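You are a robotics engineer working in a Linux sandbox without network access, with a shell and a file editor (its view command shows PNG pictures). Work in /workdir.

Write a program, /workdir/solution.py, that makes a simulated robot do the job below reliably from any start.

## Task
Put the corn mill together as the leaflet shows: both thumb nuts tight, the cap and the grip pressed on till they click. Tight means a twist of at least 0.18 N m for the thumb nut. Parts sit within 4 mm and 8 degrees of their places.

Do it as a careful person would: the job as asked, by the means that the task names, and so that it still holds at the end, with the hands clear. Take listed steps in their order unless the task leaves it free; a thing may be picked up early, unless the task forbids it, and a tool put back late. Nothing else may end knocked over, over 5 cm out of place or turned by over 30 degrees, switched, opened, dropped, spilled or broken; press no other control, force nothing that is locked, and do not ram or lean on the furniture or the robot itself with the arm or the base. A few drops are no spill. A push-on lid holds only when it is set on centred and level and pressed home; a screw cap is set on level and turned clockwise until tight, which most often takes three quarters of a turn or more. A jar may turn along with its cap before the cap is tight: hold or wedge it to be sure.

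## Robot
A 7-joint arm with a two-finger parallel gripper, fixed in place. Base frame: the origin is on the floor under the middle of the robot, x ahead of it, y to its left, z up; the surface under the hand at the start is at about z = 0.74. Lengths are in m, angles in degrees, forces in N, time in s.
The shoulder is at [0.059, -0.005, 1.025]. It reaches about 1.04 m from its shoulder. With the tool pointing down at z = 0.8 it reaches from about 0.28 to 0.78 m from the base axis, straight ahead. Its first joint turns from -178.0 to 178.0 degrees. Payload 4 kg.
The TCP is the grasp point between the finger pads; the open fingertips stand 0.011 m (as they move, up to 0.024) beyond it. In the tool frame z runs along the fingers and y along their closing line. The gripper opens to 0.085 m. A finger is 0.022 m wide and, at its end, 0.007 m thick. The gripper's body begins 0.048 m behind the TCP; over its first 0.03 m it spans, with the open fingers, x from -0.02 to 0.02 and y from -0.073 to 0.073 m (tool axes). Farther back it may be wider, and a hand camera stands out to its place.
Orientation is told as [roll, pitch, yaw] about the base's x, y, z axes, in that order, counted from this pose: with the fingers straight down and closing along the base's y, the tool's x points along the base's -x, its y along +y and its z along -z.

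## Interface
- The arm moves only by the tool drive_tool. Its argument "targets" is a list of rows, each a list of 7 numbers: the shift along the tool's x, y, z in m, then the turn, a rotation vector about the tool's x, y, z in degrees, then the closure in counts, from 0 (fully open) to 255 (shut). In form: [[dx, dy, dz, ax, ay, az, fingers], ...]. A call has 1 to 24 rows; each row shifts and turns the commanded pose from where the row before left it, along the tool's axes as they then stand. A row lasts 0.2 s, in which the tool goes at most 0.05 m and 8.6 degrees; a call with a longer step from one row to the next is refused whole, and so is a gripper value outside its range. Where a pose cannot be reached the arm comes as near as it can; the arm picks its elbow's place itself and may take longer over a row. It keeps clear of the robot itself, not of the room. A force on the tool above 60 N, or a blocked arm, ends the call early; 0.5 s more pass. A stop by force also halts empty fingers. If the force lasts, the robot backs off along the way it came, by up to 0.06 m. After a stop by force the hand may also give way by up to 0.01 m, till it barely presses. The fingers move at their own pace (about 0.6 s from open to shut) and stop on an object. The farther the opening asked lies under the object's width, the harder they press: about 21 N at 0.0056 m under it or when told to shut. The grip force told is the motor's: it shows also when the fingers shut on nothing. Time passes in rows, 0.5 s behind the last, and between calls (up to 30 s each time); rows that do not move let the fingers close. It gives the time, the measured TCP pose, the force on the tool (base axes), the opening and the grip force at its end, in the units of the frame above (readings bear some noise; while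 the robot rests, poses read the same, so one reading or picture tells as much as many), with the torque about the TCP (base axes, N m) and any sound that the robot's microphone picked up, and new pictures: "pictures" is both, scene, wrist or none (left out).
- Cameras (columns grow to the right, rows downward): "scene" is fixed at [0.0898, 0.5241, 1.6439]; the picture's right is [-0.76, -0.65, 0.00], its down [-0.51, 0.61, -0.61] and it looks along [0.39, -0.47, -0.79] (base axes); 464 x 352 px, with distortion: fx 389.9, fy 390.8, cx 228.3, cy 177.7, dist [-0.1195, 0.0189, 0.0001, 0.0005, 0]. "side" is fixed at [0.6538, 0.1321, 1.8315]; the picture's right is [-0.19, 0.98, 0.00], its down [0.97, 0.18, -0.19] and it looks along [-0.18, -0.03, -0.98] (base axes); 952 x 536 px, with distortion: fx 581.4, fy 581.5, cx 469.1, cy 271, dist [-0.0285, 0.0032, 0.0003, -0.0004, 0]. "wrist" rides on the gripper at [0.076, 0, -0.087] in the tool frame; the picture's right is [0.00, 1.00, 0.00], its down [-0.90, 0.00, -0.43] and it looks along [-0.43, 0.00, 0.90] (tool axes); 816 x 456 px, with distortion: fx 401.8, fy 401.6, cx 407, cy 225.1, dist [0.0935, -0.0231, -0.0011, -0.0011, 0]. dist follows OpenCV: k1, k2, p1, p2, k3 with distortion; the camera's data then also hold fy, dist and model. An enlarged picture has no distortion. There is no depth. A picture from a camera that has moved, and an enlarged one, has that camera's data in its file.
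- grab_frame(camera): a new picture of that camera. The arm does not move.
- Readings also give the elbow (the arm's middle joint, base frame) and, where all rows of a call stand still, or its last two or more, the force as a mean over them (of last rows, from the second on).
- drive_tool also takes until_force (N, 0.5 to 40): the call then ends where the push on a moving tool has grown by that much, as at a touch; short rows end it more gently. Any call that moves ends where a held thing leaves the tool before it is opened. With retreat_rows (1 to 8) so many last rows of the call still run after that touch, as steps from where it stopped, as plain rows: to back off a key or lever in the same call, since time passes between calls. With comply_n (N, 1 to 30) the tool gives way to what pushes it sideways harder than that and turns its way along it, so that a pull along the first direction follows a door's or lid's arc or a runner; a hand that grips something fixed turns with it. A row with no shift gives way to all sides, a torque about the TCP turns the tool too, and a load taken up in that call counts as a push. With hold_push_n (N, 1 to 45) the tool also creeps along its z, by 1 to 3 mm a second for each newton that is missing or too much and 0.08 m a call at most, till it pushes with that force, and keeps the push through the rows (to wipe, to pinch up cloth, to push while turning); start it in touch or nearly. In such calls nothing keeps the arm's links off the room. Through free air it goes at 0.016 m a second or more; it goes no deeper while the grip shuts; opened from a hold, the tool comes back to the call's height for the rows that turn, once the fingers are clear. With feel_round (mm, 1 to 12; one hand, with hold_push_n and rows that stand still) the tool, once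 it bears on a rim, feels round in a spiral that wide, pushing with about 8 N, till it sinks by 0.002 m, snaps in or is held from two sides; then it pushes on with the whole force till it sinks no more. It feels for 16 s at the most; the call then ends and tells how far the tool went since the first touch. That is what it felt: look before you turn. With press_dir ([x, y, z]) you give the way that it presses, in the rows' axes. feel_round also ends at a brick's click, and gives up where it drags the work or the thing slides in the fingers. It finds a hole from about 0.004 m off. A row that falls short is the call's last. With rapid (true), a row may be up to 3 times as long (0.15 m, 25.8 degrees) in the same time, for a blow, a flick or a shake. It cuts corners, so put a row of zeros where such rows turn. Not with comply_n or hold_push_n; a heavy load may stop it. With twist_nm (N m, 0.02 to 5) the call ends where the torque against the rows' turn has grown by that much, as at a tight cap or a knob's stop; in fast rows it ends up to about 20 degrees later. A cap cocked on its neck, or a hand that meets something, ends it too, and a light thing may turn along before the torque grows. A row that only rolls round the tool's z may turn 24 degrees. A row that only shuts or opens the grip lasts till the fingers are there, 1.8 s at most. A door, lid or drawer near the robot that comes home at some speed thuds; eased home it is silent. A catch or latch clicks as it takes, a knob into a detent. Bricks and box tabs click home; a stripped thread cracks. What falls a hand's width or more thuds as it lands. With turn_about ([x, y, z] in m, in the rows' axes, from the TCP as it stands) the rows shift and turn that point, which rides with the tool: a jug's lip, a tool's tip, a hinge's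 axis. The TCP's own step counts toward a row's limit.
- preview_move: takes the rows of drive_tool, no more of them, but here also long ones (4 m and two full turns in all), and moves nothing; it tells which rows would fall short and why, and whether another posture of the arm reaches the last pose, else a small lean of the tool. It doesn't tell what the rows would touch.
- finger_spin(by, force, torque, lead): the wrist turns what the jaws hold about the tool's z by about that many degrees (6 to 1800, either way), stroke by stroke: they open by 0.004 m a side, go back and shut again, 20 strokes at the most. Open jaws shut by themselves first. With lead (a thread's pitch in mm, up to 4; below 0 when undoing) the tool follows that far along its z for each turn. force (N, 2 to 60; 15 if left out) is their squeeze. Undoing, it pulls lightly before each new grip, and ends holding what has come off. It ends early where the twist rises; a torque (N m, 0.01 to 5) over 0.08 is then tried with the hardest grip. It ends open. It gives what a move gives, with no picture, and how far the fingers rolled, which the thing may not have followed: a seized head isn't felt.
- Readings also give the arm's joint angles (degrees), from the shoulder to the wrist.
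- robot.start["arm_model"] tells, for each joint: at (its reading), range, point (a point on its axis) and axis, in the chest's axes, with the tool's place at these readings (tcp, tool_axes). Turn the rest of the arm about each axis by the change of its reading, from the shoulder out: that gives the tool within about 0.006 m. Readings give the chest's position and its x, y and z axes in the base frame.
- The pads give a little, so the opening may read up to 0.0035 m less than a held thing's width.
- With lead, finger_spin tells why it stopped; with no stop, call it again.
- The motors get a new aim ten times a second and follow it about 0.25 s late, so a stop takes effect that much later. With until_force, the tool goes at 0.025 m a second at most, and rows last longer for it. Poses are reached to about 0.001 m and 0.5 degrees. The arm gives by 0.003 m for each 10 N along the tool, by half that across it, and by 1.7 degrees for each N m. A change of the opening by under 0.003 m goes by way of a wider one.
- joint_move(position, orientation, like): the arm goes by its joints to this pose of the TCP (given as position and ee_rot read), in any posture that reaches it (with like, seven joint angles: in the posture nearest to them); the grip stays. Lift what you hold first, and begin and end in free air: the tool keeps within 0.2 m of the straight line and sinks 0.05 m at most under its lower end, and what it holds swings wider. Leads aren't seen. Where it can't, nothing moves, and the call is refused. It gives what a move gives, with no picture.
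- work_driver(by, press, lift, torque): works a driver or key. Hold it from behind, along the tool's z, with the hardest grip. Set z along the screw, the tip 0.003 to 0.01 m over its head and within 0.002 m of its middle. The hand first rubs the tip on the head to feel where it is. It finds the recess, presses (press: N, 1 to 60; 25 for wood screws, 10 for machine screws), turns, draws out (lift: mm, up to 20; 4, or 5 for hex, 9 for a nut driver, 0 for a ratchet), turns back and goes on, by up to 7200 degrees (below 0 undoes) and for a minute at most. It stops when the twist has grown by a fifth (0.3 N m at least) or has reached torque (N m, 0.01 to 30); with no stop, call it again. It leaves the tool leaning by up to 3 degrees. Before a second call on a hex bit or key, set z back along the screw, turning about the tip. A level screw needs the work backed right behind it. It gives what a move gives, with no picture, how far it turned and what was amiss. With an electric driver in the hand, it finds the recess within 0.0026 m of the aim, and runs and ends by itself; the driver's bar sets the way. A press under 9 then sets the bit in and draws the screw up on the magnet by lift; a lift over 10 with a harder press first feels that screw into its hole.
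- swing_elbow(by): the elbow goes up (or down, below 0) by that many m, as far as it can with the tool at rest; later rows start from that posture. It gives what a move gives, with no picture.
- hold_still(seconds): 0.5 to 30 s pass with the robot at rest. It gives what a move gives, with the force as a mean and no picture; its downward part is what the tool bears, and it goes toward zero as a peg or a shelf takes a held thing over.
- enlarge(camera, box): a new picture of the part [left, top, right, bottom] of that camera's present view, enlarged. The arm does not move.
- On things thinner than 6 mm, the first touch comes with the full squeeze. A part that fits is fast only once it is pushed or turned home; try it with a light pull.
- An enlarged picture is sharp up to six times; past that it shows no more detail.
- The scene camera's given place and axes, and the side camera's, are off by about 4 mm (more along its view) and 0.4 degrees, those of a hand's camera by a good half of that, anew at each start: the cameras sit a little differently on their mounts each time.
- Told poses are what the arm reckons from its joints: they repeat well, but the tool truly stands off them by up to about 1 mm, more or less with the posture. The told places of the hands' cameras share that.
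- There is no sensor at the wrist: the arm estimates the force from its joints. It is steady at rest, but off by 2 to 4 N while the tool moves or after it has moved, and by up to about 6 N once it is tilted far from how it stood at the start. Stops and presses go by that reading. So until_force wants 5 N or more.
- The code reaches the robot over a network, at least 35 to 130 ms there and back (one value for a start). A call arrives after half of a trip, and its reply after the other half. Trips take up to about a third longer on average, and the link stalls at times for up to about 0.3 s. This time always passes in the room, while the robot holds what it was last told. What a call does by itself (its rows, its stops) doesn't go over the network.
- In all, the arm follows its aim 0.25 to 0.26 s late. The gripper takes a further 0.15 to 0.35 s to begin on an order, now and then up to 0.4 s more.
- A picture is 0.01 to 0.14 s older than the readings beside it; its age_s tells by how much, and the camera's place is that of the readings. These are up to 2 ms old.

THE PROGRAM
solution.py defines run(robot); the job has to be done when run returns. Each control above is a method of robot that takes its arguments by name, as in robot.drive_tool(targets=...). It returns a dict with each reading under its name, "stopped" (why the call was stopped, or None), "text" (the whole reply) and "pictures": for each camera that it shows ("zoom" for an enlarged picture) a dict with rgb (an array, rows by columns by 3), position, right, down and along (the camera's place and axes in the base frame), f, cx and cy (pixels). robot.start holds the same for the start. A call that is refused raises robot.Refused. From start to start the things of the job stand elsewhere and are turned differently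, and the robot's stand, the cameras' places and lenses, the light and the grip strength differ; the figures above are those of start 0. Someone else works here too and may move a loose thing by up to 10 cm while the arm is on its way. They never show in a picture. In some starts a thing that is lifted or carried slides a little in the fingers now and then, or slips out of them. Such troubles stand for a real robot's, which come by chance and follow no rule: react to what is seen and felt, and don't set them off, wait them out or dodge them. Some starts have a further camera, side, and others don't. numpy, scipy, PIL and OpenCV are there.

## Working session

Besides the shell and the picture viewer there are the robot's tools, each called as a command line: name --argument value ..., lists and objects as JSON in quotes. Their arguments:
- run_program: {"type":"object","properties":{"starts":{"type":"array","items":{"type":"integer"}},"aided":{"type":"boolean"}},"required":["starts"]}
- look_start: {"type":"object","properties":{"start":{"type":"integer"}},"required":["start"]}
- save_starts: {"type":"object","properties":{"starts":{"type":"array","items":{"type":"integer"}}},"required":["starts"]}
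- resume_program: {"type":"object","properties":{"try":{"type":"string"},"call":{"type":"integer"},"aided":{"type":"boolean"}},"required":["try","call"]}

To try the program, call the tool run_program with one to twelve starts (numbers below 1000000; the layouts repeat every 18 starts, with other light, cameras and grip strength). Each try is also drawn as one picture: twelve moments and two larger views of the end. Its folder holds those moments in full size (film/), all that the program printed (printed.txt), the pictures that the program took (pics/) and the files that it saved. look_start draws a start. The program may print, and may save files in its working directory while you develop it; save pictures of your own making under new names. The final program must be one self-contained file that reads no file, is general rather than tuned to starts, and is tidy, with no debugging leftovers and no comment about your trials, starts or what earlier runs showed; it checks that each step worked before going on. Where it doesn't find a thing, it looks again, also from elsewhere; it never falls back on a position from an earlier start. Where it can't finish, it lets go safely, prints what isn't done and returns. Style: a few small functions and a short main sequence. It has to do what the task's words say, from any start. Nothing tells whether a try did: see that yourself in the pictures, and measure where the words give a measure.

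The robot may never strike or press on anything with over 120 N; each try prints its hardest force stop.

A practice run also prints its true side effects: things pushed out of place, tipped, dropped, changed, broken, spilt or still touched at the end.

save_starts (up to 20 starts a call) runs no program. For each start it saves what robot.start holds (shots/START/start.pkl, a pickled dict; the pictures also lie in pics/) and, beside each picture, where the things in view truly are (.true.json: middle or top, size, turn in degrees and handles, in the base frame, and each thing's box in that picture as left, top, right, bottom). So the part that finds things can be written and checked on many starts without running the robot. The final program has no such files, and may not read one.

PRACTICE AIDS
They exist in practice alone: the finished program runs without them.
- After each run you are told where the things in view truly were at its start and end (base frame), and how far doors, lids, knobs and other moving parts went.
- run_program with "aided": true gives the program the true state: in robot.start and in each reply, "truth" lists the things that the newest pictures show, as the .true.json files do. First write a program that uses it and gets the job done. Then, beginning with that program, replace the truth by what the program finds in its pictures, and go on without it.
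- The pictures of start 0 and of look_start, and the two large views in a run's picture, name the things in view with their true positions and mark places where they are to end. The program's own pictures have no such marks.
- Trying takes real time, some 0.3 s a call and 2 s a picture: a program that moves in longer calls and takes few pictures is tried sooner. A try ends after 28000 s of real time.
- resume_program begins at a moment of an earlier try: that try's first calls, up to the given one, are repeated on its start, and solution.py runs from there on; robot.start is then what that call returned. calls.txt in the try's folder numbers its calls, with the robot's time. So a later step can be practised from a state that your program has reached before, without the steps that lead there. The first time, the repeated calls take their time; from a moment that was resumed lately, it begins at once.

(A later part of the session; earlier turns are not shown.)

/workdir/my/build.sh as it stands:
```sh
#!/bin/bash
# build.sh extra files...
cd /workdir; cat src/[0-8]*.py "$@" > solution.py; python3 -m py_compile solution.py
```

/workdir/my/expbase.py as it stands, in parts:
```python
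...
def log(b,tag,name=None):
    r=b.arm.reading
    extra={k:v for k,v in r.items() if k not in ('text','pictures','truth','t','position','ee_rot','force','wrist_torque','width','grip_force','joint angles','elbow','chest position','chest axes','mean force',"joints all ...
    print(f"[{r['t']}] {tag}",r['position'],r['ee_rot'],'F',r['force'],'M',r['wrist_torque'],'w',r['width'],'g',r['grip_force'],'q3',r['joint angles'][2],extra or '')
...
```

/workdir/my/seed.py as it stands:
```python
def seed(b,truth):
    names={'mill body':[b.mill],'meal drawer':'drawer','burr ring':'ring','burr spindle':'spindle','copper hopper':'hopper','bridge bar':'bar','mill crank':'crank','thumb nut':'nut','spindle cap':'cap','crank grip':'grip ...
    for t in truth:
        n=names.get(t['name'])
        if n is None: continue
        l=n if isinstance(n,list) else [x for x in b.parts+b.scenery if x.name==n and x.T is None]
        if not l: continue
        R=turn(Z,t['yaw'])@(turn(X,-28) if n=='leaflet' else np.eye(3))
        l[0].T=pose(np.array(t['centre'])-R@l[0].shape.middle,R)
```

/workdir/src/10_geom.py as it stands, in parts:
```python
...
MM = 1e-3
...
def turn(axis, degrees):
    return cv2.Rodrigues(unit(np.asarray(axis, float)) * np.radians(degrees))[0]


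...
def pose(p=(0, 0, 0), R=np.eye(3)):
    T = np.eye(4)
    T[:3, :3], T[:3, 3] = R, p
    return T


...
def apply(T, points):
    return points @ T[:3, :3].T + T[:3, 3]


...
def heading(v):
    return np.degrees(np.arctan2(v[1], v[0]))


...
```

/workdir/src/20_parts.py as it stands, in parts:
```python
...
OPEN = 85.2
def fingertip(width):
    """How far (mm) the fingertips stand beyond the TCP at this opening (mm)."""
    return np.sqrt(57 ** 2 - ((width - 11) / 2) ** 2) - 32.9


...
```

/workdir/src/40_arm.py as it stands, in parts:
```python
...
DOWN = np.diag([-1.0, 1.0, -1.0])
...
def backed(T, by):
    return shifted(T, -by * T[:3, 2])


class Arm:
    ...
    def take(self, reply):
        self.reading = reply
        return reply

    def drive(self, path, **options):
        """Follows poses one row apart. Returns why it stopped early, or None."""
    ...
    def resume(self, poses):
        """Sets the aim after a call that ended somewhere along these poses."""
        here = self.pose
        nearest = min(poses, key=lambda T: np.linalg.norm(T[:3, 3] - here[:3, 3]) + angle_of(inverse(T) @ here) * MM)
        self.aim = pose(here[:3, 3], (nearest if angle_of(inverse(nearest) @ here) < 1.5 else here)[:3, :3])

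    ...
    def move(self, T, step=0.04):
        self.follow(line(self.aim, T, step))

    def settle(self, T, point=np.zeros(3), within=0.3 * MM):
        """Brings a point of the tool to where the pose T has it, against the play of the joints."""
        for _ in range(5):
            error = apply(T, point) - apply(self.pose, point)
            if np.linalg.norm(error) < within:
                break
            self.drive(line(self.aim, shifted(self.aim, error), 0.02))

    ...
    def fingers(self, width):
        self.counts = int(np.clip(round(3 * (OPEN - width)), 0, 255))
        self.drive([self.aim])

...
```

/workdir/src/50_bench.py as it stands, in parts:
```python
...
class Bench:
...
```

run_program --starts '[18,19,20,21,22,23,24,25,26]' --aided true

```text
start 18: the program ran to its end; ended at 75 s after 57 calls; force stops 0; side effects: none; picture: runs/010_start18/film.png
truly, at the start (base frame, m): mill body middle [0.636, 0.107, 0.825], turned -87.0 degrees; meal drawer middle [0.467, 0.183, 0.76], turned 64.0 degrees; burr ring middle [0.44, 0.31, 0.753], turned -177.0 degrees; burr spindle middle [0.571, 0.467, 0.815], turned 133.0 degrees; copper hopper middle [0.623, 0.334, 0.778], turned -174.0 degrees; bridge bar middle [0.705, -0.16, 0.757], turned -90.0 degrees; mill crank middle [0.595, -0.202, 0.767], turned 149.0 degrees; thumb nut middle [0.54, -0.025, 0.75], turned 114.0 degrees; thumb nut middle [0.471, -0.203, 0.747], turned -70.0 degrees; spindle cap middle [0.722, -0.051, 0.761], turned 91.0 degrees; crank grip middle [0.386, -0.117, 0.754], turned -72.0 degrees; hopper board middle [0.615, 0.35, 0.746], turned -90.0 degrees
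truly, at the end (base frame, m): mill body middle [0.636, 0.107, 0.825], turned -87.0 degrees; meal drawer middle [0.467, 0.183, 0.76], turned 64.0 degrees; burr ring middle [0.44, 0.31, 0.753], turned -177.0 degrees; burr spindle middle [0.571, 0.467, 0.815], turned 133.0 degrees; copper hopper middle [0.623, 0.334, 0.778], turned -174.0 degrees; bridge bar middle [0.705, -0.16, 0.757], turned -90.0 degrees; mill crank middle [0.595, -0.202, 0.767], turned 149.0 degrees; thumb nut middle [0.54, -0.025, 0.75], turned 114.0 degrees; thumb nut middle [0.471, -0.203, 0.747], turned -70.0 degrees; spindle cap middle [0.722, -0.051, 0.761], turned 91.0 degrees; crank grip middle [0.386, -0.117, 0.754], turned -72.0 degrees; hopper board middle [0.615, 0.35, 0.746], turned -90.0 degrees
real 93.64728093147278 2.822506419

start 19: the program ran to its end; ended at 66 s after 57 calls; force stops 0; side effects: none; picture: runs/010_start19/film.png
truly, at the start (base frame, m): mill body middle [0.661, 0.137, 0.825], turned -32.0 degrees; meal drawer middle [0.68, 0.327, 0.772], turned -122.0 degrees; burr ring middle [0.504, 0.427, 0.765], turned 61.0 degrees; burr spindle middle [0.584, 0.472, 0.815], turned -176.0 degrees; copper hopper middle [0.737, 0.5, 0.778], turned 67.0 degrees; bridge bar middle [0.52, -0.226, 0.757], turned 7.0 degrees; mill crank middle [0.748, -0.196, 0.766], turned -34.0 degrees; thumb nut middle [0.451, 0.283, 0.747], turned 104.0 degrees; thumb nut middle [0.486, 0.184, 0.747], turned 19.0 degrees; spindle cap middle [0.758, -0.11, 0.749], turned 115.0 degrees; crank grip middle [0.493, 0.009, 0.773], turned 178.0 degrees
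truly, at the end (base frame, m): mill body middle [0.661, 0.137, 0.825], turned -32.0 degrees; meal drawer middle [0.68, 0.327, 0.772], turned -122.0 degrees; burr ring middle [0.504, 0.427, 0.765], turned 61.0 degrees; burr spindle middle [0.584, 0.472, 0.815], turned -176.0 degrees; copper hopper middle [0.737, 0.5, 0.778], turned 67.0 degrees; bridge bar middle [0.52, -0.226, 0.757], turned 7.0 degrees; mill crank middle [0.748, -0.196, 0.766], turned -34.0 degrees; thumb nut middle [0.451, 0.283, 0.747], turned 104.0 degrees; thumb nut middle [0.486, 0.184, 0.747], turned 19.0 degrees; spindle cap middle [0.758, -0.11, 0.749], turned 115.0 degrees; crank grip middle [0.493, 0.009, 0.773], turned 178.0 degrees; hopper board middle [0.622, 0.421, 0.746], turned -97.0 degrees
real 85.97689366340637 2.9876489

start 20: the program ran to its end; ended at 70 s after 57 calls; force stops 0; side effects: none; picture: runs/010_start20/film.png
truly, at the start (base frame, m): mill body middle [0.67, 0.01, 0.825], turned 81.0 degrees; meal drawer middle [0.581, 0.375, 0.772], turned 24.0 degrees; burr ring middle [0.448, 0.066, 0.753], turned -70.0 degrees; burr spindle middle [0.677, 0.226, 0.815], turned 116.0 degrees; copper hopper middle [0.708, 0.431, 0.774], turned 50.0 degrees; bridge bar middle [0.629, -0.136, 0.754], turned -170.0 degrees; mill crank middle [0.495, -0.092, 0.755], turned -61.0 degrees; thumb nut middle [0.46, -0.235, 0.747], turned 107.0 degrees; thumb nut middle [0.518, -0.212, 0.759], turned -122.0 degrees; spindle cap middle [0.637, -0.326, 0.761], turned 138.0 degrees; crank grip middle [0.651, -0.379, 0.773], turned -54.0 degrees; crank board middle [0.626, -0.27, 0.746], turned -88.0 degrees
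truly, at the end (base frame, m): mill body middle [0.67, 0.01, 0.825], turned 81.0 degrees; meal drawer middle [0.581, 0.375, 0.772], turned 24.0 degrees; burr ring middle [0.448, 0.066, 0.753], turned -70.0 degrees; burr spindle middle [0.677, 0.226, 0.815], turned 116.0 degrees; copper hopper middle [0.708, 0.431, 0.774], turned 50.0 degrees; bridge bar middle [0.629, -0.136, 0.754], turned -170.0 degrees; mill crank middle [0.495, -0.092, 0.755], turned -61.0 degrees; thumb nut middle [0.46, -0.235, 0.747], turned 107.0 degrees; thumb nut middle [0.518, -0.212, 0.759], turned -122.0 degrees; spindle cap middle [0.637, -0.326, 0.761], turned 138.0 degrees; crank grip middle [0.651, -0.379, 0.773], turned -54.0 degrees; hopper board middle [0.631, 0.275, 0.746], turned -82.0 degrees
real 81.20772409439087 2.870443803

start 21: the program ran to its end; ended at 72 s after 57 calls; force stops 0; side effects: none; picture: runs/010_start21/film.png
truly, at the start (base frame, m): mill body middle [0.551, -0.426, 0.825], turned -133.0 degrees; meal drawer middle [0.646, -0.331, 0.772], turned 43.0 degrees; burr ring middle [0.599, -0.19, 0.765], turned -93.0 degrees; burr spindle middle [0.708, -0.154, 0.815], turned -14.0 degrees; copper hopper middle [0.801, -0.254, 0.778], turned 111.0 degrees; bridge bar middle [0.221, -0.613, 0.757], turned 52.0 degrees; mill crank middle [0.456, -0.552, 0.767], turned 145.0 degrees; thumb nut middle [0.451, -0.279, 0.747], turned 60.0 degrees; thumb nut middle [0.286, -0.686, 0.759], turned 9.0 degrees; spindle cap middle [0.27, -0.409, 0.751], turned -130.0 degrees; crank grip middle [0.366, -0.414, 0.761], turned -146.0 degrees; crank board middle [0.345, -0.586, 0.746], turned -133.0 degrees
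truly, at the end (base frame, m): mill body middle [0.551, -0.426, 0.825], turned -133.0 degrees; meal drawer middle [0.646, -0.331, 0.772], turned 43.0 degrees; burr ring middle [0.599, -0.19, 0.765], turned -93.0 degrees; burr spindle middle [0.708, -0.154, 0.815], turned -14.0 degrees; copper hopper middle [0.801, -0.254, 0.778], turned 111.0 degrees; bridge bar middle [0.221, -0.613, 0.757], turned 52.0 degrees; mill crank middle [0.456, -0.552, 0.767], turned 145.0 degrees; thumb nut middle [0.451, -0.279, 0.747], turned 60.0 degrees; thumb nut middle [0.286, -0.686, 0.759], turned 9.0 degrees; spindle cap middle [0.27, -0.409, 0.751], turned -130.0 degrees; crank grip middle [0.366, -0.414, 0.761], turned -146.0 degrees; hopper board middle [0.691, -0.218, 0.746], turned -129.0 degrees
real 92.74038457870483 2.859919053

start 22: the program ran to its end; ended at 76 s after 57 calls; force stops 0; side effects: none; picture: runs/010_start22/film.png
truly, at the start (base frame, m): mill body middle [0.657, 0.06, 0.825], turned -80.0 degrees; meal drawer middle [0.741, 0.354, 0.768], turned -91.0 degrees; burr ring middle [0.535, 0.456, 0.765], turned -48.0 degrees; burr spindle middle [0.73, 0.42, 0.803], turned -17.0 degrees; copper hopper middle [0.44, 0.24, 0.774], turned 160.0 degrees; bridge bar middle [0.349, -0.11, 0.745], turned 90.0 degrees; mill crank middle [0.618, -0.146, 0.767], turned -77.0 degrees; thumb nut middle [0.488, 0.003, 0.747], turned -113.0 degrees; thumb nut middle [0.69, -0.229, 0.759], turned -27.0 degrees; spindle cap middle [0.46, -0.072, 0.749], turned -78.0 degrees; crank grip middle [0.525, -0.052, 0.761], turned 75.0 degrees; crank board middle [0.615, -0.21, 0.746], turned -90.0 degrees
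truly, at the end (base frame, m): mill body middle [0.657, 0.06, 0.825], turned -80.0 degrees; meal drawer middle [0.741, 0.354, 0.768], turned -91.0 degrees; burr ring middle [0.535, 0.456, 0.765], turned -48.0 degrees; burr spindle middle [0.73, 0.42, 0.803], turned -17.0 degrees; copper hopper middle [0.44, 0.24, 0.774], turned 160.0 degrees; bridge bar middle [0.349, -0.11, 0.745], turned 90.0 degrees; mill crank middle [0.618, -0.146, 0.767], turned -77.0 degrees; thumb nut middle [0.488, 0.003, 0.747], turned -113.0 degrees; thumb nut middle [0.69, -0.229, 0.759], turned -27.0 degrees; spindle cap middle [0.46, -0.072, 0.749], turned -78.0 degrees; crank grip middle [0.525, -0.052, 0.761], turned 75.0 degrees; hopper board middle [0.582, 0.331, 0.746], turned -91.0 degrees
real 87.47166013717651 2.942055354

start 23: the program ran to its end; ended at 74 s after 57 calls; force stops 0; side effects: none; picture: runs/010_start23/film.png
truly, at the start (base frame, m): mill body middle [0.68, 0.088, 0.825], turned -95.0 degrees; meal drawer middle [0.679, 0.31, 0.772], turned -141.0 degrees; burr ring middle [0.474, 0.092, 0.753], turned -135.0 degrees; burr spindle middle [0.511, 0.423, 0.815], turned 89.0 degrees; copper hopper middle [0.439, 0.342, 0.772], turned 168.0 degrees; bridge bar middle [0.793, -0.155, 0.752], turned -2.0 degrees; mill crank middle [0.647, -0.144, 0.767], turned -75.0 degrees; thumb nut middle [0.519, -0.326, 0.747], turned 128.0 degrees; thumb nut middle [0.519, -0.238, 0.759], turned 168.0 degrees; spindle cap middle [0.652, -0.248, 0.761], turned -3.0 degrees; crank grip middle [0.454, -0.056, 0.761], turned -177.0 degrees; crank board middle [0.615, -0.16, 0.746], turned -90.0 degrees
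truly, at the end (base frame, m): mill body middle [0.68, 0.088, 0.825], turned -95.0 degrees; meal drawer middle [0.679, 0.31, 0.772], turned -141.0 degrees; burr ring middle [0.474, 0.092, 0.753], turned -135.0 degrees; burr spindle middle [0.511, 0.423, 0.815], turned 89.0 degrees; copper hopper middle [0.439, 0.342, 0.772], turned 168.0 degrees; bridge bar middle [0.793, -0.155, 0.752], turned -2.0 degrees; mill crank middle [0.647, -0.144, 0.767], turned -75.0 degrees; thumb nut middle [0.519, -0.326, 0.747], turned 128.0 degrees; thumb nut middle [0.519, -0.238, 0.759], turned 168.0 degrees; spindle cap middle [0.652, -0.248, 0.761], turned -3.0 degrees; crank grip middle [0.454, -0.056, 0.761], turned -177.0 degrees; hopper board middle [0.598, 0.351, 0.746], turned -99.0 degrees
real 87.6355288028717 2.963465757

start 24: the program ran to its end; ended at 72 s after 57 calls; force stops 0; side effects: none; picture: runs/010_start24/film.png
truly, at the start (base frame, m): mill body middle [0.643, 0.055, 0.825], turned 17.0 degrees; meal drawer middle [0.643, 0.236, 0.772], turned -87.0 degrees; burr ring middle [0.554, 0.352, 0.765], turned -81.0 degrees; burr spindle middle [0.458, 0.204, 0.803], turned 61.0 degrees; copper hopper middle [0.74, 0.428, 0.773], turned -5.0 degrees; bridge bar middle [0.662, -0.289, 0.757], turned 155.0 degrees; mill crank middle [0.467, -0.294, 0.762], turned -64.0 degrees; thumb nut middle [0.75, -0.093, 0.752], turned -93.0 degrees; thumb nut middle [0.468, -0.099, 0.747], turned -109.0 degrees; spindle cap middle [0.569, -0.207, 0.761], turned 151.0 degrees; crank grip middle [0.603, -0.152, 0.773], turned -135.0 degrees; crank board middle [0.615, -0.21, 0.746], turned -90.0 degrees
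truly, at the end (base frame, m): mill body middle [0.643, 0.055, 0.825], turned 17.0 degrees; meal drawer middle [0.643, 0.236, 0.772], turned -87.0 degrees; burr ring middle [0.554, 0.352, 0.765], turned -81.0 degrees; burr spindle middle [0.458, 0.204, 0.803], turned 61.0 degrees; copper hopper middle [0.74, 0.428, 0.773], turned -5.0 degrees; bridge bar middle [0.662, -0.289, 0.757], turned 155.0 degrees; mill crank middle [0.467, -0.294, 0.762], turned -64.0 degrees; thumb nut middle [0.75, -0.093, 0.752], turned -93.0 degrees; thumb nut middle [0.468, -0.099, 0.747], turned -109.0 degrees; spindle cap middle [0.569, -0.207, 0.761], turned 151.0 degrees; crank grip middle [0.603, -0.152, 0.773], turned -135.0 degrees; hopper board middle [0.604, 0.314, 0.746], turned -87.0 degrees; mill leaflet middle [0.89, 0.026, 0.873], turned -93.0 degrees
real 87.63921594619751 2.953845316

start 25: the program ran to its end; ended at 69 s after 57 calls; force stops 0; side effects: none; picture: runs/010_start25/film.png
truly, at the start (base frame, m): mill body middle [0.655, -0.194, 0.825], turned -91.0 degrees; meal drawer middle [0.462, -0.042, 0.769], turned 83.0 degrees; burr ring middle [0.553, 0.117, 0.765], turned 166.0 degrees; burr spindle middle [0.483, -0.143, 0.803], turned 140.0 degrees; copper hopper middle [0.674, 0.164, 0.778], turned -22.0 degrees; bridge bar middle [0.416, -0.504, 0.745], turned 120.0 degrees; mill crank middle [0.475, -0.275, 0.761], turned 116.0 degrees; thumb nut middle [0.535, -0.559, 0.759], turned 117.0 degrees; thumb nut middle [0.64, -0.348, 0.759], turned 62.0 degrees; spindle cap middle [0.524, -0.364, 0.761], turned -20.0 degrees; crank grip middle [0.602, -0.523, 0.773], turned 37.0 degrees; hopper board middle [0.604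, 0.068, 0.746], turned -89.0 degrees
truly, at the end (base frame, m): mill body middle [0.655, -0.194, 0.825], turned -91.0 degrees; meal drawer middle [0.462, -0.042, 0.769], turned 83.0 degrees; burr ring middle [0.553, 0.117, 0.765], turned 166.0 degrees; burr spindle middle [0.483, -0.143, 0.803], turned 140.0 degrees; copper hopper middle [0.674, 0.164, 0.778], turned -22.0 degrees; bridge bar middle [0.416, -0.504, 0.745], turned 120.0 degrees; mill crank middle [0.475, -0.275, 0.761], turned 116.0 degrees; thumb nut middle [0.535, -0.559, 0.759], turned 117.0 degrees; thumb nut middle [0.64, -0.348, 0.759], turned 62.0 degrees; spindle cap middle [0.524, -0.364, 0.761], turned -20.0 degrees; crank grip middle [0.602, -0.523, 0.773], turned 37.0 degrees; hopper board middle [0.604, 0.068, 0.746], turned -89.0 degrees; mill leaflet middle [0.885, -0.209, 0.873], turned -91.0 degrees
real 85.41426849365234 2.86570196

start 26: the program ran to its end; ended at 81 s after 57 calls; force stops 0; side effects: none; picture: runs/010_start26/film.png
truly, at the start (base frame, m): mill body middle [0.418, -0.371, 0.825], turned -120.0 degrees; meal drawer middle [0.665, -0.34, 0.772], turned 146.0 degrees; burr ring middle [0.526, -0.55, 0.753], turned -137.0 degrees; burr spindle middle [0.571, -0.09, 0.75], turned -93.0 degrees; copper hopper middle [0.725, -0.193, 0.778], turned 67.0 degrees; bridge bar middle [0.359, -0.766, 0.756], turned 146.0 degrees; mill crank middle [0.38, -0.6, 0.767], turned -114.0 degrees; thumb nut middle [0.445, -0.738, 0.747], turned -5.0 degrees; thumb nut middle [0.274, -0.582, 0.759], turned -14.0 degrees; spindle cap middle [0.493, -0.598, 0.749], turned 79.0 degrees; crank grip middle [0.199, -0.52, 0.761], turned 161.0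 degrees; crank board middle [0.322, -0.619, 0.746], turned -135.0 degrees
truly, at the end (base frame, m): mill body middle [0.418, -0.371, 0.825], turned -120.0 degrees; meal drawer middle [0.665, -0.34, 0.772], turned 146.0 degrees; burr ring middle [0.526, -0.55, 0.753], turned -137.0 degrees; burr spindle middle [0.571, -0.09, 0.75], turned -93.0 degrees; copper hopper middle [0.725, -0.193, 0.778], turned 67.0 degrees; bridge bar middle [0.359, -0.766, 0.756], turned 146.0 degrees; mill crank middle [0.38, -0.6, 0.767], turned -114.0 degrees; thumb nut middle [0.445, -0.738, 0.747], turned -5.0 degrees; thumb nut middle [0.274, -0.582, 0.759], turned -14.0 degrees; spindle cap middle [0.493, -0.598, 0.749], turned 79.0 degrees; crank grip middle [0.199, -0.52, 0.761], turned 161.0 degrees; hopper board middle [0.688, -0.274, 0.746], turned -133.0 degrees
real 97.39016151428223 2.936892008
```

run_program --starts '[27,28,29,30,31,32,33,34,35]' --aided true

```text
start 27: the program ran to its end; ended at 70 s after 57 calls; force stops 0; side effects: none; picture: runs/011_start27/film.png
truly, at the start (base frame, m): mill body middle [0.61, -0.019, 0.825], turned -90.0 degrees; meal drawer middle [0.687, 0.22, 0.772], turned -138.0 degrees; burr ring middle [0.445, 0.07, 0.753], turned 104.0 degrees; burr spindle middle [0.407, 0.15, 0.75], turned -73.0 degrees; copper hopper middle [0.653, 0.425, 0.778], turned 122.0 degrees; bridge bar middle [0.677, -0.242, 0.757], turned 102.0 degrees; mill crank middle [0.601, -0.197, 0.767], turned -113.0 degrees; thumb nut middle [0.466, -0.179, 0.747], turned 50.0 degrees; thumb nut middle [0.601, -0.373, 0.759], turned -9.0 degrees; spindle cap middle [0.744, -0.108, 0.749], turned -67.0 degrees; crank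 grip middle [0.464, -0.279, 0.761], turned -52.0 degrees; crank board middle [0.615, -0.26, 0.746], turned -90.0 degrees
truly, at the end (base frame, m): mill body middle [0.61, -0.019, 0.825], turned -90.0 degrees; meal drawer middle [0.687, 0.22, 0.772], turned -138.0 degrees; burr ring middle [0.445, 0.07, 0.753], turned 104.0 degrees; burr spindle middle [0.407, 0.15, 0.75], turned -73.0 degrees; copper hopper middle [0.653, 0.425, 0.778], turned 122.0 degrees; bridge bar middle [0.677, -0.242, 0.757], turned 102.0 degrees; mill crank middle [0.601, -0.197, 0.767], turned -113.0 degrees; thumb nut middle [0.466, -0.179, 0.747], turned 50.0 degrees; thumb nut middle [0.601, -0.373, 0.759], turned -9.0 degrees; spindle cap middle [0.744, -0.108, 0.749], turned -67.0 degrees; crank grip middle [0.464, -0.279, 0.761], turned -52.0 degrees; hopper board middle [0.595, 0.288, 0.746], turned -73.0 degrees; mill leaflet middle [0.89, 0.013, 0.873], turned -88.0 degrees
real 88.96525049209595 2.924421271

start 28: the program ran to its end; ended at 76 s after 57 calls; force stops 0; side effects: none; picture: runs/011_start28/film.png
truly, at the start (base frame, m): mill body middle [0.443, -0.083, 0.825], turned 173.0 degrees; meal drawer middle [0.712, 0.025, 0.768], turned 25.0 degrees; burr ring middle [0.451, 0.15, 0.753], turned -94.0 degrees; burr spindle middle [0.527, 0.225, 0.815], turned -54.0 degrees; copper hopper middle [0.705, 0.28, 0.778], turned 20.0 degrees; bridge bar middle [0.616, -0.371, 0.757], turned 54.0 degrees; mill crank middle [0.609, -0.075, 0.755], turned -82.0 degrees; thumb nut middle [0.747, -0.375, 0.75], turned -23.0 degrees; thumb nut middle [0.753, -0.301, 0.75], turned -96.0 degrees; spindle cap middle [0.537, -0.468, 0.761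], turned -111.0 degrees; crank grip middle [0.451, -0.44, 0.754], turned 89.0 degrees; hopper board middle [0.621, 0.178, 0.746], turned -90.0 degrees
truly, at the end (base frame, m): mill body middle [0.443, -0.083, 0.825], turned 173.0 degrees; meal drawer middle [0.712, 0.025, 0.768], turned 25.0 degrees; burr ring middle [0.451, 0.15, 0.753], turned -94.0 degrees; burr spindle middle [0.527, 0.225, 0.815], turned -54.0 degrees; copper hopper middle [0.705, 0.28, 0.778], turned 20.0 degrees; bridge bar middle [0.616, -0.371, 0.757], turned 54.0 degrees; mill crank middle [0.609, -0.075, 0.755], turned -82.0 degrees; thumb nut middle [0.747, -0.375, 0.75], turned -23.0 degrees; thumb nut middle [0.753, -0.301, 0.75], turned -96.0 degrees; spindle cap middle [0.537, -0.468, 0.761], turned -111.0 degrees; crank grip middle [0.451, -0.44, 0.754], turned 89.0 degrees; hopper board middle [0.621, 0.178, 0.746], turned -90.0 degrees
real 87.52377796173096 3.125831775

start 29: the program ran to its end; ended at 74 s after 57 calls; force stops 0; side effects: none; picture: runs/011_start29/film.png
truly, at the start (base frame, m): mill body middle [0.614, 0.021, 0.825], turned -88.0 degrees; meal drawer middle [0.605, 0.255, 0.772], turned -76.0 degrees; burr ring middle [0.557, 0.378, 0.765], turned -138.0 degrees; burr spindle middle [0.471, 0.1, 0.803], turned 180.0 degrees; copper hopper middle [0.747, 0.371, 0.778], turned -42.0 degrees; bridge bar middle [0.402, -0.215, 0.745], turned -153.0 degrees; mill crank middle [0.439, -0.011, 0.755], turned 67.0 degrees; thumb nut middle [0.662, -0.318, 0.759], turned -86.0 degrees; thumb nut middle [0.651, -0.143, 0.759], turned 73.0 degrees; spindle cap middle [0.76, -0.077, 0.749], turned -165.0 degrees; crank grip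 middle [0.56, -0.117, 0.773], turned -25.0 degrees; hopper board middle [0.63, 0.315, 0.746], turned -86.0 degrees
truly, at the end (base frame, m): mill body middle [0.614, 0.021, 0.825], turned -88.0 degrees; meal drawer middle [0.605, 0.255, 0.772], turned -76.0 degrees; burr ring middle [0.557, 0.378, 0.765], turned -138.0 degrees; burr spindle middle [0.471, 0.1, 0.803], turned 180.0 degrees; copper hopper middle [0.747, 0.371, 0.778], turned -42.0 degrees; bridge bar middle [0.402, -0.215, 0.745], turned -153.0 degrees; mill crank middle [0.439, -0.011, 0.755], turned 67.0 degrees; thumb nut middle [0.662, -0.318, 0.759], turned -86.0 degrees; thumb nut middle [0.651, -0.143, 0.759], turned 73.0 degrees; spindle cap middle [0.76, -0.077, 0.749], turned -165.0 degrees; crank grip middle [0.56, -0.117, 0.773], turned -25.0 degrees; hopper board middle [0.63, 0.315, 0.746], turned -86.0 degrees
real 93.03029608726501 3.009404588

start 30: the program ran to its end; ended at 84 s after 57 calls; force stops 0; side effects: none; picture: runs/011_start30/film.png
truly, at the start (base frame, m): mill body middle [0.548, 0.101, 0.825], turned -145.0 degrees; meal drawer middle [0.444, 0.384, 0.76], turned -171.0 degrees; burr ring middle [0.721, 0.145, 0.753], turned -67.0 degrees; burr spindle middle [0.55, 0.471, 0.815], turned -154.0 degrees; copper hopper middle [0.653, 0.347, 0.778], turned 104.0 degrees; bridge bar middle [0.735, -0.093, 0.757], turned -94.0 degrees; mill crank middle [0.642, -0.213, 0.767], turned -77.0 degrees; thumb nut middle [0.46, -0.205, 0.747], turned 119.0 degrees; thumb nut middle [0.475, -0.053, 0.747], turned -121.0 degrees; spindle cap middle [0.522, -0.325, 0.749], turned 118.0 degrees; crank grip middle [0.457, -0.101, 0.761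], turned 10.0 degrees
truly, at the end (base frame, m): mill body middle [0.548, 0.101, 0.825], turned -145.0 degrees; meal drawer middle [0.444, 0.384, 0.76], turned -171.0 degrees; burr ring middle [0.721, 0.145, 0.753], turned -67.0 degrees; burr spindle middle [0.55, 0.471, 0.815], turned -154.0 degrees; copper hopper middle [0.653, 0.347, 0.778], turned 104.0 degrees; bridge bar middle [0.735, -0.093, 0.757], turned -94.0 degrees; mill crank middle [0.642, -0.213, 0.767], turned -77.0 degrees; thumb nut middle [0.46, -0.205, 0.747], turned 119.0 degrees; thumb nut middle [0.475, -0.053, 0.747], turned -121.0 degrees; spindle cap middle [0.522, -0.325, 0.749], turned 118.0 degrees; crank grip middle [0.457, -0.101, 0.761], turned 10.0 degrees; hopper board middle [0.615, 0.379, 0.746], turned -91.0 degrees
real 99.95093870162964 3.003563155

start 31: the program ran to its end; ended at 70 s after 57 calls; force stops 0; side effects: none; picture: runs/011_start31/film.png
truly, at the start (base frame, m): mill body middle [0.649, 0.111, 0.825], turned 100.0 degrees; meal drawer middle [0.613, 0.276, 0.772], turned -93.0 degrees; burr ring middle [0.412, 0.233, 0.753], turned -143.0 degrees; burr spindle middle [0.465, 0.372, 0.815], turned -171.0 degrees; copper hopper middle [0.635, 0.491, 0.776], turned -143.0 degrees; bridge bar middle [0.705, -0.16, 0.757], turned -90.0 degrees; mill crank middle [0.451, 0.06, 0.755], turned 106.0 degrees; thumb nut middle [0.6, -0.025, 0.75], turned -124.0 degrees; thumb nut middle [0.438, -0.113, 0.747], turned 117.0 degrees; spindle cap middle [0.76, -0.213, 0.749], turned 172.0 degrees; crank grip middle [0.641, -0.214, 0.773], turned -17.0 degrees; hopper board middle [0.582, 0.358, 0.746], turned -93.0 degrees
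truly, at the end (base frame, m): mill body middle [0.649, 0.111, 0.825], turned 100.0 degrees; meal drawer middle [0.613, 0.276, 0.772], turned -93.0 degrees; burr ring middle [0.412, 0.233, 0.753], turned -143.0 degrees; burr spindle middle [0.465, 0.372, 0.815], turned -171.0 degrees; copper hopper middle [0.635, 0.491, 0.776], turned -143.0 degrees; bridge bar middle [0.705, -0.16, 0.757], turned -90.0 degrees; mill crank middle [0.451, 0.06, 0.755], turned 106.0 degrees; thumb nut middle [0.6, -0.025, 0.75], turned -124.0 degrees; thumb nut middle [0.438, -0.113, 0.747], turned 117.0 degrees; spindle cap middle [0.76, -0.213, 0.749], turned 172.0 degrees; crank grip middle [0.641, -0.214, 0.773], turned -17.0 degrees; hopper board middle [0.582, 0.358, 0.746], turned -93.0 degrees
real 88.84331321716309 2.986975734

start 32: the program ran to its end; ended at 71 s after 57 calls; force stops 0; side effects: none; picture: runs/011_start32/film.png
truly, at the start (base frame, m): mill body middle [0.692, 0.024, 0.825], turned -88.0 degrees; meal drawer middle [0.743, 0.237, 0.772], turned 128.0 degrees; burr ring middle [0.48, 0.237, 0.753], turned -48.0 degrees; burr spindle middle [0.545, 0.143, 0.803], turned 170.0 degrees; copper hopper middle [0.771, 0.408, 0.772], turned 138.0 degrees; bridge bar middle [0.73, -0.205, 0.757], turned -137.0 degrees; mill crank middle [0.536, -0.076, 0.755], turned 13.0 degrees; thumb nut middle [0.522, -0.003, 0.747], turned 84.0 degrees; thumb nut middle [0.623, -0.287, 0.759], turned 39.0 degrees; spindle cap middle [0.502, -0.192, 0.749], turned -4.0 degrees; crank grip middle [0.701, -0.1, 0.773], turned 80.0 degrees; hopper board middle [0.632, 0.312, 0.746], turned -78.0 degrees
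truly, at the end (base frame, m): mill body middle [0.692, 0.024, 0.825], turned -88.0 degrees; meal drawer middle [0.743, 0.237, 0.772], turned 128.0 degrees; burr ring middle [0.48, 0.237, 0.753], turned -48.0 degrees; burr spindle middle [0.545, 0.143, 0.803], turned 170.0 degrees; copper hopper middle [0.771, 0.408, 0.772], turned 138.0 degrees; bridge bar middle [0.73, -0.205, 0.757], turned -137.0 degrees; mill crank middle [0.536, -0.076, 0.755], turned 13.0 degrees; thumb nut middle [0.522, -0.003, 0.747], turned 84.0 degrees; thumb nut middle [0.623, -0.287, 0.759], turned 39.0 degrees; spindle cap middle [0.502, -0.192, 0.749], turned -4.0 degrees; crank grip middle [0.701, -0.1, 0.773], turned 80.0 degrees; hopper board middle [0.632, 0.312, 0.746], turned -78.0 degrees; mill leaflet middle [0.923, 0.008, 0.873], turned -89.0 degrees
real 80.31206679344177 2.967846496

start 33: the program ran to its end; ended at 68 s after 57 calls; force stops 0; side effects: none; picture: runs/011_start33/film.png
truly, at the start (base frame, m): mill body middle [0.577, -0.435, 0.825], turned -113.0 degrees; meal drawer middle [0.654, -0.09, 0.772], turned -141.0 degrees; burr ring middle [0.567, -0.145, 0.76], turned -1.0 degrees; burr spindle middle [0.433, -0.297, 0.803], turned 43.0 degrees; copper hopper middle [0.846, -0.17, 0.778], turned 110.0 degrees; bridge bar middle [0.405, -0.739, 0.754], turned 180.0 degrees; mill crank middle [0.299, -0.502, 0.767], turned 124.0 degrees; thumb nut middle [0.287, -0.414, 0.747], turned 61.0 degrees; thumb nut middle [0.372, -0.474, 0.759], turned 77.0 degrees; spindle cap middle [0.155, -0.539, 0.751], turned 46.0 degrees; crank grip middle [0.213, -0.511, 0.761], turned 35.0 degrees; hopper board middle [0.71, -0.196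, 0.746], turned -127.0 degrees
truly, at the end (base frame, m): mill body middle [0.577, -0.435, 0.825], turned -113.0 degrees; meal drawer middle [0.654, -0.09, 0.772], turned -141.0 degrees; burr ring middle [0.567, -0.145, 0.76], turned -1.0 degrees; burr spindle middle [0.433, -0.297, 0.803], turned 43.0 degrees; copper hopper middle [0.846, -0.17, 0.778], turned 110.0 degrees; bridge bar middle [0.405, -0.739, 0.754], turned 180.0 degrees; mill crank middle [0.299, -0.502, 0.767], turned 124.0 degrees; thumb nut middle [0.287, -0.414, 0.747], turned 61.0 degrees; thumb nut middle [0.372, -0.474, 0.759], turned 77.0 degrees; spindle cap middle [0.155, -0.539, 0.751], turned 46.0 degrees; crank grip middle [0.213, -0.511, 0.761], turned 35.0 degrees; hopper board middle [0.71, -0.196, 0.746], turned -127.0 degrees
real 84.67298245429993 2.93044432

start 34: the program ran to its end; ended at 78 s after 57 calls; force stops 0; side effects: none; picture: runs/011_start34/film.png
truly, at the start (base frame, m): mill body middle [0.625, -0.025, 0.825], turned -92.0 degrees; meal drawer middle [0.431, 0.194, 0.76], turned -3.0 degrees; burr ring middle [0.509, 0.263, 0.765], turned 100.0 degrees; burr spindle middle [0.605, 0.381, 0.815], turned 137.0 degrees; copper hopper middle [0.637, 0.296, 0.778], turned -171.0 degrees; bridge bar middle [0.391, -0.213, 0.745], turned 36.0 degrees; mill crank middle [0.745, -0.012, 0.755], turned 83.0 degrees; thumb nut middle [0.704, -0.277, 0.759], turned -51.0 degrees; thumb nut middle [0.508, 0.019, 0.747], turned 65.0 degrees; spindle cap middle [0.584, -0.361, 0.761], turned 161.0 degrees; crank grip middle [0.762, -0.296, 0.761], turned -56.0 degrees; crank board middle [0.62, -0.263, 0.746], turned -91.0 degrees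; mill leaflet middle [0.888, -0.008, 0.873], turned -89.0 degrees; hopper board middle [0.586, 0.276, 0.746], turned -81.0 degrees
truly, at the end (base frame, m): mill body middle [0.625, -0.025, 0.825], turned -92.0 degrees; meal drawer middle [0.431, 0.194, 0.76], turned -3.0 degrees; burr ring middle [0.509, 0.263, 0.765], turned 100.0 degrees; burr spindle middle [0.605, 0.381, 0.815], turned 137.0 degrees; copper hopper middle [0.637, 0.296, 0.778], turned -171.0 degrees; bridge bar middle [0.391, -0.213, 0.745], turned 36.0 degrees; mill crank middle [0.745, -0.012, 0.755], turned 83.0 degrees; thumb nut middle [0.704, -0.277, 0.759], turned -51.0 degrees; thumb nut middle [0.508, 0.019, 0.747], turned 65.0 degrees; spindle cap middle [0.584, -0.361, 0.761], turned 161.0 degrees; crank grip middle [0.762, -0.296, 0.761], turned -56.0 degrees; hopper board middle [0.586, 0.276, 0.746], turned -81.0 degrees
real 85.80044937133789 3.039196924

start 35: the program ran to its end; ended at 71 s after 57 calls; force stops 0; side effects: none; picture: runs/011_start35/film.png
truly, at the start (base frame, m): mill body middle [0.646, 0.075, 0.825], turned -87.0 degrees; meal drawer middle [0.623, 0.271, 0.772], turned 166.0 degrees; burr ring middle [0.439, 0.366, 0.753], turned -178.0 degrees; burr spindle middle [0.536, 0.455, 0.815], turned -48.0 degrees; copper hopper middle [0.721, 0.429, 0.778], turned 20.0 degrees; bridge bar middle [0.678, -0.18, 0.757], turned -93.0 degrees; mill crank middle [0.569, -0.168, 0.767], turned -160.0 degrees; thumb nut middle [0.451, 0.022, 0.747], turned 59.0 degrees; thumb nut middle [0.646, -0.048, 0.759], turned 127.0 degrees; spindle cap middle [0.557, -0.267, 0.761], turned -69.0 degrees; crank grip middle [0.5, 0.088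, 0.761], turned -149.0 degrees; hopper board middle [0.621, 0.345, 0.746], turned -96.0 degrees
truly, at the end (base frame, m): mill body middle [0.646, 0.075, 0.825], turned -87.0 degrees; meal drawer middle [0.623, 0.271, 0.772], turned 166.0 degrees; burr ring middle [0.439, 0.366, 0.753], turned -178.0 degrees; burr spindle middle [0.536, 0.455, 0.815], turned -48.0 degrees; copper hopper middle [0.721, 0.429, 0.778], turned 20.0 degrees; bridge bar middle [0.678, -0.18, 0.757], turned -93.0 degrees; mill crank middle [0.569, -0.168, 0.767], turned -160.0 degrees; thumb nut middle [0.451, 0.022, 0.747], turned 59.0 degrees; thumb nut middle [0.646, -0.048, 0.759], turned 127.0 degrees; spindle cap middle [0.557, -0.267, 0.761], turned -69.0 degrees; crank grip middle [0.5, 0.088, 0.761], turned -149.0 degrees; hopper board middle [0.621, 0.345, 0.746], turned -96.0 degrees
real 81.24442791938782 3.025764694
```

```bash
cd /workdir
cat > my/exp5.py <<'E'
def roll(arm,deg,dz=0,rate=23,**o):
    n=int(abs(deg)/rate)+1
    return arm.drive([arm.aim@pose([0,0,dz*(i+1)/n],turn(Z,deg*(i+1)/n)) for i in range(n)],**o)
def run(robot):
    st=pickle.load(open('/workdir/shots/12/start.pkl','rb'))
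    r=robot.hold_still(seconds=.5); robot.start={**st,**r}
    b=Bench(robot); b.lens=st['pictures']['wrist']; arm=b.arm
    b.mill.T=pose([0.5483,0.1035,0.7398],turn(Z,-144.5))
    arm.counts=int(3*(OPEN-42)); nutp=arm.aim[:3,3].copy(); az=heading(nutp-arm.shoulder)
    def ty(n):
        r=b.robot.grab_frame(camera='side'); print('    ',[(t['centre'],t['yaw'],t['tilt']) for t in r['truth'] if n in t['name'] and t['centre'][2]>.85])
    arm.move(backed(arm.aim,.07),.02)
    c=apply(b.mill.T,np.array([0,0,.183+fingertip(8)*MM]))
    for yaw in (-146-25,-146-25,-146+20,-146+65,-146+65):
        T=pose(c,turn(Z,yaw)@DOWN); arm.counts=int(3*(OPEN-22)); arm.move(backed(T,.04)); arm.move(T,.02); arm.settle(T); arm.fingers(0); log(b,'pinch'); ty('spindle')
        if yaw==-146+20:
            roll(arm,20); log(b,'rolled'); ty('spindle'); roll(arm,-20); log(b,'rolled'); ty('spindle')
        arm.fingers(22)
    arm.fingers(40); arm.move(backed(arm.aim,.04))
    T=pose(nutp,turn(Z,az+180)@DOWN); arm.move(backed(T,.07)); arm.move(T,.02); arm.settle(T)
    for k in range(2):
        arm.fingers(36); roll(arm,110 if k==0 else 220); arm.fingers(0); log(b,'gripped'); print(roll(arm,-220,-.0006)); log(b,'loosened'); ty('nut')
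    for k in range(4):
        s=roll(arm,220,.0006,twist_nm=.15); log(b,'screwed'); ty('nut'); arm.fingers(36)
        if s: break
        roll(arm,-220); arm.fingers(0)
    for tq in (.2,.25,.3,.4,.6,.9,1.4):
        r=arm.take(robot.finger_spin(by=120,force=15,torque=tq,lead=1)); log(b,f'spin {tq}'); print(r['stopped']); arm.resume([arm.aim]); ty('nut')
E
my/build.sh my/seed.py my/expbase.py my/exp5.py
```

```text
(no output)
```

resume_program --try "007_start12" --call 148 --aided true

```text
start 12: the program ran to its end; ended at 592 s after 97 calls; force stops 0; side effects: none; picture: runs/012_start12/film.png
truly, at the start (base frame, m): mill body middle [0.548, 0.101, 0.825], turned -145.0 degrees; meal drawer middle [0.444, 0.384, 0.76], turned -171.0 degrees; burr ring middle [0.721, 0.145, 0.753], turned -67.0 degrees; burr spindle middle [0.55, 0.471, 0.815], turned -154.0 degrees; copper hopper middle [0.653, 0.347, 0.778], turned 104.0 degrees; bridge bar middle [0.735, -0.093, 0.757], turned -94.0 degrees; mill crank middle [0.642, -0.213, 0.767], turned -77.0 degrees; thumb nut middle [0.46, -0.205, 0.747], turned 119.0 degrees; thumb nut middle [0.475, -0.053, 0.747], turned -121.0 degrees; spindle cap middle [0.522, -0.325, 0.749], turned 118.0 degrees; crank grip middle [0.457, -0.101, 0.761], turned 10.0 degrees; hopper board middle [0.615, 0.379, 0.746], turned -91.0 degrees
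truly, at the end (base frame, m): mill body middle [0.548, 0.101, 0.825], turned -145.0 degrees; meal drawer middle [0.534, 0.122, 0.774], turned -145.0 degrees; burr ring middle [0.548, 0.102, 0.835], turned -40.0 degrees; burr spindle middle [0.548, 0.102, 0.885], turned -171.0 degrees; copper hopper middle [0.548, 0.102, 0.858], turned 81.0 degrees; bridge bar middle [0.548, 0.102, 0.897], turned -144.0 degrees; mill crank middle [0.642, -0.213, 0.767], turned -77.0 degrees; thumb nut middle [0.603, 0.141, 0.909], turned -25.0 degrees; thumb nut middle [0.475, -0.053, 0.747], turned -121.0 degrees; spindle cap middle [0.522, -0.325, 0.749], turned 118.0 degrees; crank grip middle [0.457, -0.101, 0.761], turned 10.0 degrees; mill leaflet middle [0.886, 0.092, 0.873], turned -89.0 degrees; hopper board middle [0.615, 0.379, 0.746], turned -91.0 degrees; crank board middle [0.615, -0.16, 0.746], turned -90.0 degrees
9.1] loosened [0.603, 0.1413, 0.9339] [0.3, 0.0, -55.4] F [-0.6, 2.2, -0.4] M [-0.15, 0.08, 0.12] w 0.0268 g 39.2 q3 -76.8 
     [([0.603, 0.141, 0.91], -161.0, 0)]
[475.2] gripped [0.6033, 0.1414, 0.934] [0.0, 0.0, 84.2] F [1.0, 1.7, -0.1] M [-0.34, -0.02, 0.1] w 0.0281 g 39.6 q3 60.5 
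None
[478.9] loosened [0.6031, 0.1412, 0.9352] [0.2, -0.1, -55.5] F [-0.3, 0.9, 0.3] M [-0.23, 0.01, 0.11] w 0.0276 g 39.5 q3 -66.6 
     [([0.603, 0.141, 0.911], 58.0, 0)]
[483.5] screwed [0.6033, 0.1414, 0.934] [-0.1, 0.2, 84.3] F [0.8, -0.4, 0.4] M [-0.12, 0.15, 0.15] w 0.0276 g 39.5 q3 68.1 
     [([0.603, 0.141, 0.91], -162.0, 0)]
[491.5] screwed [0.6032, 0.142, 0.9335] [-0.1, 0.3, -91.6] F [0.9, 0.5, 0.8] M [-0.32, 0.05, -0.02] w 0.0271 g 39.8 q3 -36.5 {'stopped in row 3': 'the torque grew by the amount asked; the commanded pose is now the measured one'}
     [([0.603, 0.141, 0.91], 162.0, 0)]
[501.0] spin 0.2 [0.6039, 0.1408, 0.9331] [-0.3, -0.1, 148.8] F [1.2, 2.0, 0.5] M [-0.36, 0.1, 0.11] w 0.0413 g 0.1 q3 -0.2 {'fingers rolled': 120.0, 'strokes': 2}
None
     [([0.603, 0.141, 0.91], 42.0, 0)]
[515.9] spin 0.25 [0.6031, 0.1415, 0.9331] [0.0, -0.3, 127.1] F [-0.3, 1.5, 0.0] M [-0.2, -0.25, 0.09] w 0.0413 g 0.1 q3 5.6 {'fingers rolled': 41.0, 'strokes': 2}
the twist at the wrist rose to the torque asked for
     [([0.603, 0.141, 0.909], -8.0, 0)]
[527.7] spin 0.3 [0.603, 0.142, 0.9331] [-0.1, -0.4, 119.0] F [0.4, 0.1, -0.4] M [0.2, 0.07, -0.07] w 0.0413 g 0.1 q3 7.7 {'fingers rolled': 2.0, 'strokes': 2}
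the twist at the wrist rose to the torque asked for
     [([0.603, 0.141, 0.909], -16.0, 0)]
[539.5] spin 0.4 [0.6027, 0.1431, 0.9334] [-0.1, -0.4, 111.1] F [1.0, 0.9, 0.1] M [-0.04, 0.15, -0.07] w 0.0413 g 0.0 q3 9.7 {'fingers rolled': 1.0, 'strokes': 2}
the twist at the wrist rose to the torque asked for
     [([0.603, 0.141, 0.909], -22.0, 0)]
[557.5] spin 0.6 [0.6032, 0.1412, 0.9329] [-0.3, -0.5, 112.0] F [0.2, 0.5, -0.6] M [0.01, 0.09, -0.02] w 0.0413 g 0.1 q3 10.4 {'fingers rolled': 120.0, 'strokes': 3}
None
     [([0.603, 0.141, 0.909], -23.0, 0)]
[575.6] spin 0.9 [0.603, 0.1416, 0.9325] [-0.1, -0.4, 112.0] F [1.1, 1.2, 0.0] M [-0.3, 0.29, 0.05] w 0.0413 g 0.0 q3 11.3 {'fingers rolled': 120.0, 'strokes': 3}
None
     [([0.603, 0.141, 0.909], -24.0, 0)]
[592.2] spin 1.4 [0.6033, 0.1408, 0.9327] [-0.5, -0.5, 112.8] F [0.9, 1.2, 0.2] M [-0.12, 0.19, 0.07] w 0.0413 g 0.1 q3 11.7 {'fingers rolled': 120.0, 'strokes': 3}
None
     [([0.603, 0.141, 0.909], -25.0, 0)]
```

```bash
cd /workdir; cat runs/012_start12/printed.txt | cut -c1-230 | head -36
```

```text
[409.2] pinch [0.548, 0.1028, 0.9469] [0.1, 0.0, -171.2] F [1.7, 1.4, 0.4] M [-0.35, 0.26, 0.34] w 0.0076 g 39.5 q3 -2.7 
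     [([0.548, 0.102, 0.885], -172.0, 0)]
[419.6] pinch [0.5482, 0.1031, 0.9478] [0.1, 0.0, -171.2] F [-0.1, 0.7, 0.4] M [-0.26, 0.02, 0.11] w 0.0076 g 39.3 q3 -2.7 
     [([0.548, 0.102, 0.885], -172.0, 0)]
[429.3] pinch [0.548, 0.1041, 0.9471] [0.2, 0.0, -126.2] F [0.9, 1.4, 0.9] M [-0.2, 0.02, 0.1] w 0.0103 g 39.9 q3 -13.2 
     [([0.548, 0.102, 0.885], -172.0, 0)]
[430.2] rolled [0.5484, 0.1037, 0.947] [0.1, 0.1, -146.3] F [1.2, -0.1, 0.3] M [-0.01, -0.2, 0.09] w 0.0103 g 39.7 q3 1.8 
     [([0.548, 0.102, 0.885], 169.0, 0)]
[431.2] rolled [0.5479, 0.1042, 0.947] [0.2, -0.2, -126.1] F [1.4, 1.3, -0.1] M [-0.18, 0.02, 0.31] w 0.0103 g 39.7 q3 -13.5 
     [([0.547, 0.102, 0.885], -172.0, 0)]
[440.7] pinch [0.5483, 0.1036, 0.9475] [-0.1, 0.1, -81.0] F [1.2, 1.1, 0.6] M [-0.2, 0.24, 0.09] w 0.0072 g 39.0 q3 -24.3 
     [([0.548, 0.102, 0.885], -171.0, 1)]
[449.4] pinch [0.5482, 0.1035, 0.9464] [-0.1, 0.1, -81.0] F [0.5, 1.9, -0.2] M [-0.39, 0.04, 0.01] w 0.0072 g 39.6 q3 -24.2 
     [([0.548, 0.102, 0.885], -171.0, 0)]
[465.6] gripped [0.6034, 0.1414, 0.9333] [-0.2, -0.1, 84.4] F [1.4, 1.4, 1.3] M [-0.16, 0.0, 0.06] w 0.0276 g 39.4 q3 79.8 
None
[469.1] loosened [0.603, 0.1413, 0.9339] [0.3, 0.0, -55.4] F [-0.6, 2.2, -0.4] M [-0.15, 0.08, 0.12] w 0.0268 g 39.2 q3 -76.8 
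     [([0.603, 0.141, 0.91], -161.0, 0)]
[475.2] gripped [0.6033, 0.1414, 0.934] [0.0, 0.0, 84.2] F [1.0, 1.7, -0.1] M [-0.34, -0.02, 0.1] w 0.0281 g 39.6 q3 60.5 
None
[478.9] loosened [0.6031, 0.1412, 0.9352] [0.2, -0.1, -55.5] F [-0.3, 0.9, 0.3] M [-0.23, 0.01, 0.11] w 0.0276 g 39.5 q3 -66.6 
     [([0.603, 0.141, 0.911], 58.0, 0)]
[483.5] screwed [0.6033, 0.1414, 0.934] [-0.1, 0.2, 84.3] F [0.8, -0.4, 0.4] M [-0.12, 0.15, 0.15] w 0.0276 g 39.5 q3 68.1 
     [([0.603, 0.141, 0.91], -162.0, 0)]
[491.5] screwed [0.6032, 0.142, 0.9335] [-0.1, 0.3, -91.6] F [0.9, 0.5, 0.8] M [-0.32, 0.05, -0.02] w 0.0271 g 39.8 q3 -36.5 {'stopped in row 3': 'the torque grew by the amount asked; the commanded pose is now the measured one'}
     [([0.603, 0.141, 0.91], 162.0, 0)]
[501.0] spin 0.2 [0.6039, 0.1408, 0.9331] [-0.3, -0.1, 148.8] F [1.2, 2.0, 0.5] M [-0.36, 0.1, 0.11] w 0.0413 g 0.1 q3 -0.2 {'fingers rolled': 120.0, 'strokes': 2}
None
     [([0.603, 0.141, 0.91], 42.0, 0)]
[515.9] spin 0.25 [0.6031, 0.1415, 0.9331] [0.0, -0.3, 127.1] F [-0.3, 1.5, 0.0] M [-0.2, -0.25, 0.09] w 0.0413 g 0.1 q3 5.6 {'fingers rolled': 41.0, 'strokes': 2}
the twist at the wrist rose to the torque asked for
     [([0.603, 0.141, 0.909], -8.0, 0)]
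[527.7] spin 0.3 [0.603, 0.142, 0.9331] [-0.1, -0.4, 119.0] F [0.4, 0.1, -0.4] M [0.2, 0.07, -0.07] w 0.0413 g 0.1 q3 7.7 {'fingers rolled': 2.0, 'strokes': 2}
the twist at the wrist rose to the torque asked for
     [([0.603, 0.141, 0.909], -16.0, 0)]
[539.5] spin 0.4 [0.6027, 0.1431, 0.9334] [-0.1, -0.4, 111.1] F [1.0, 0.9, 0.1] M [-0.04, 0.15, -0.07] w 0.0413 g 0.0 q3 9.7 {'fingers rolled': 1.0, 'strokes': 2}
```

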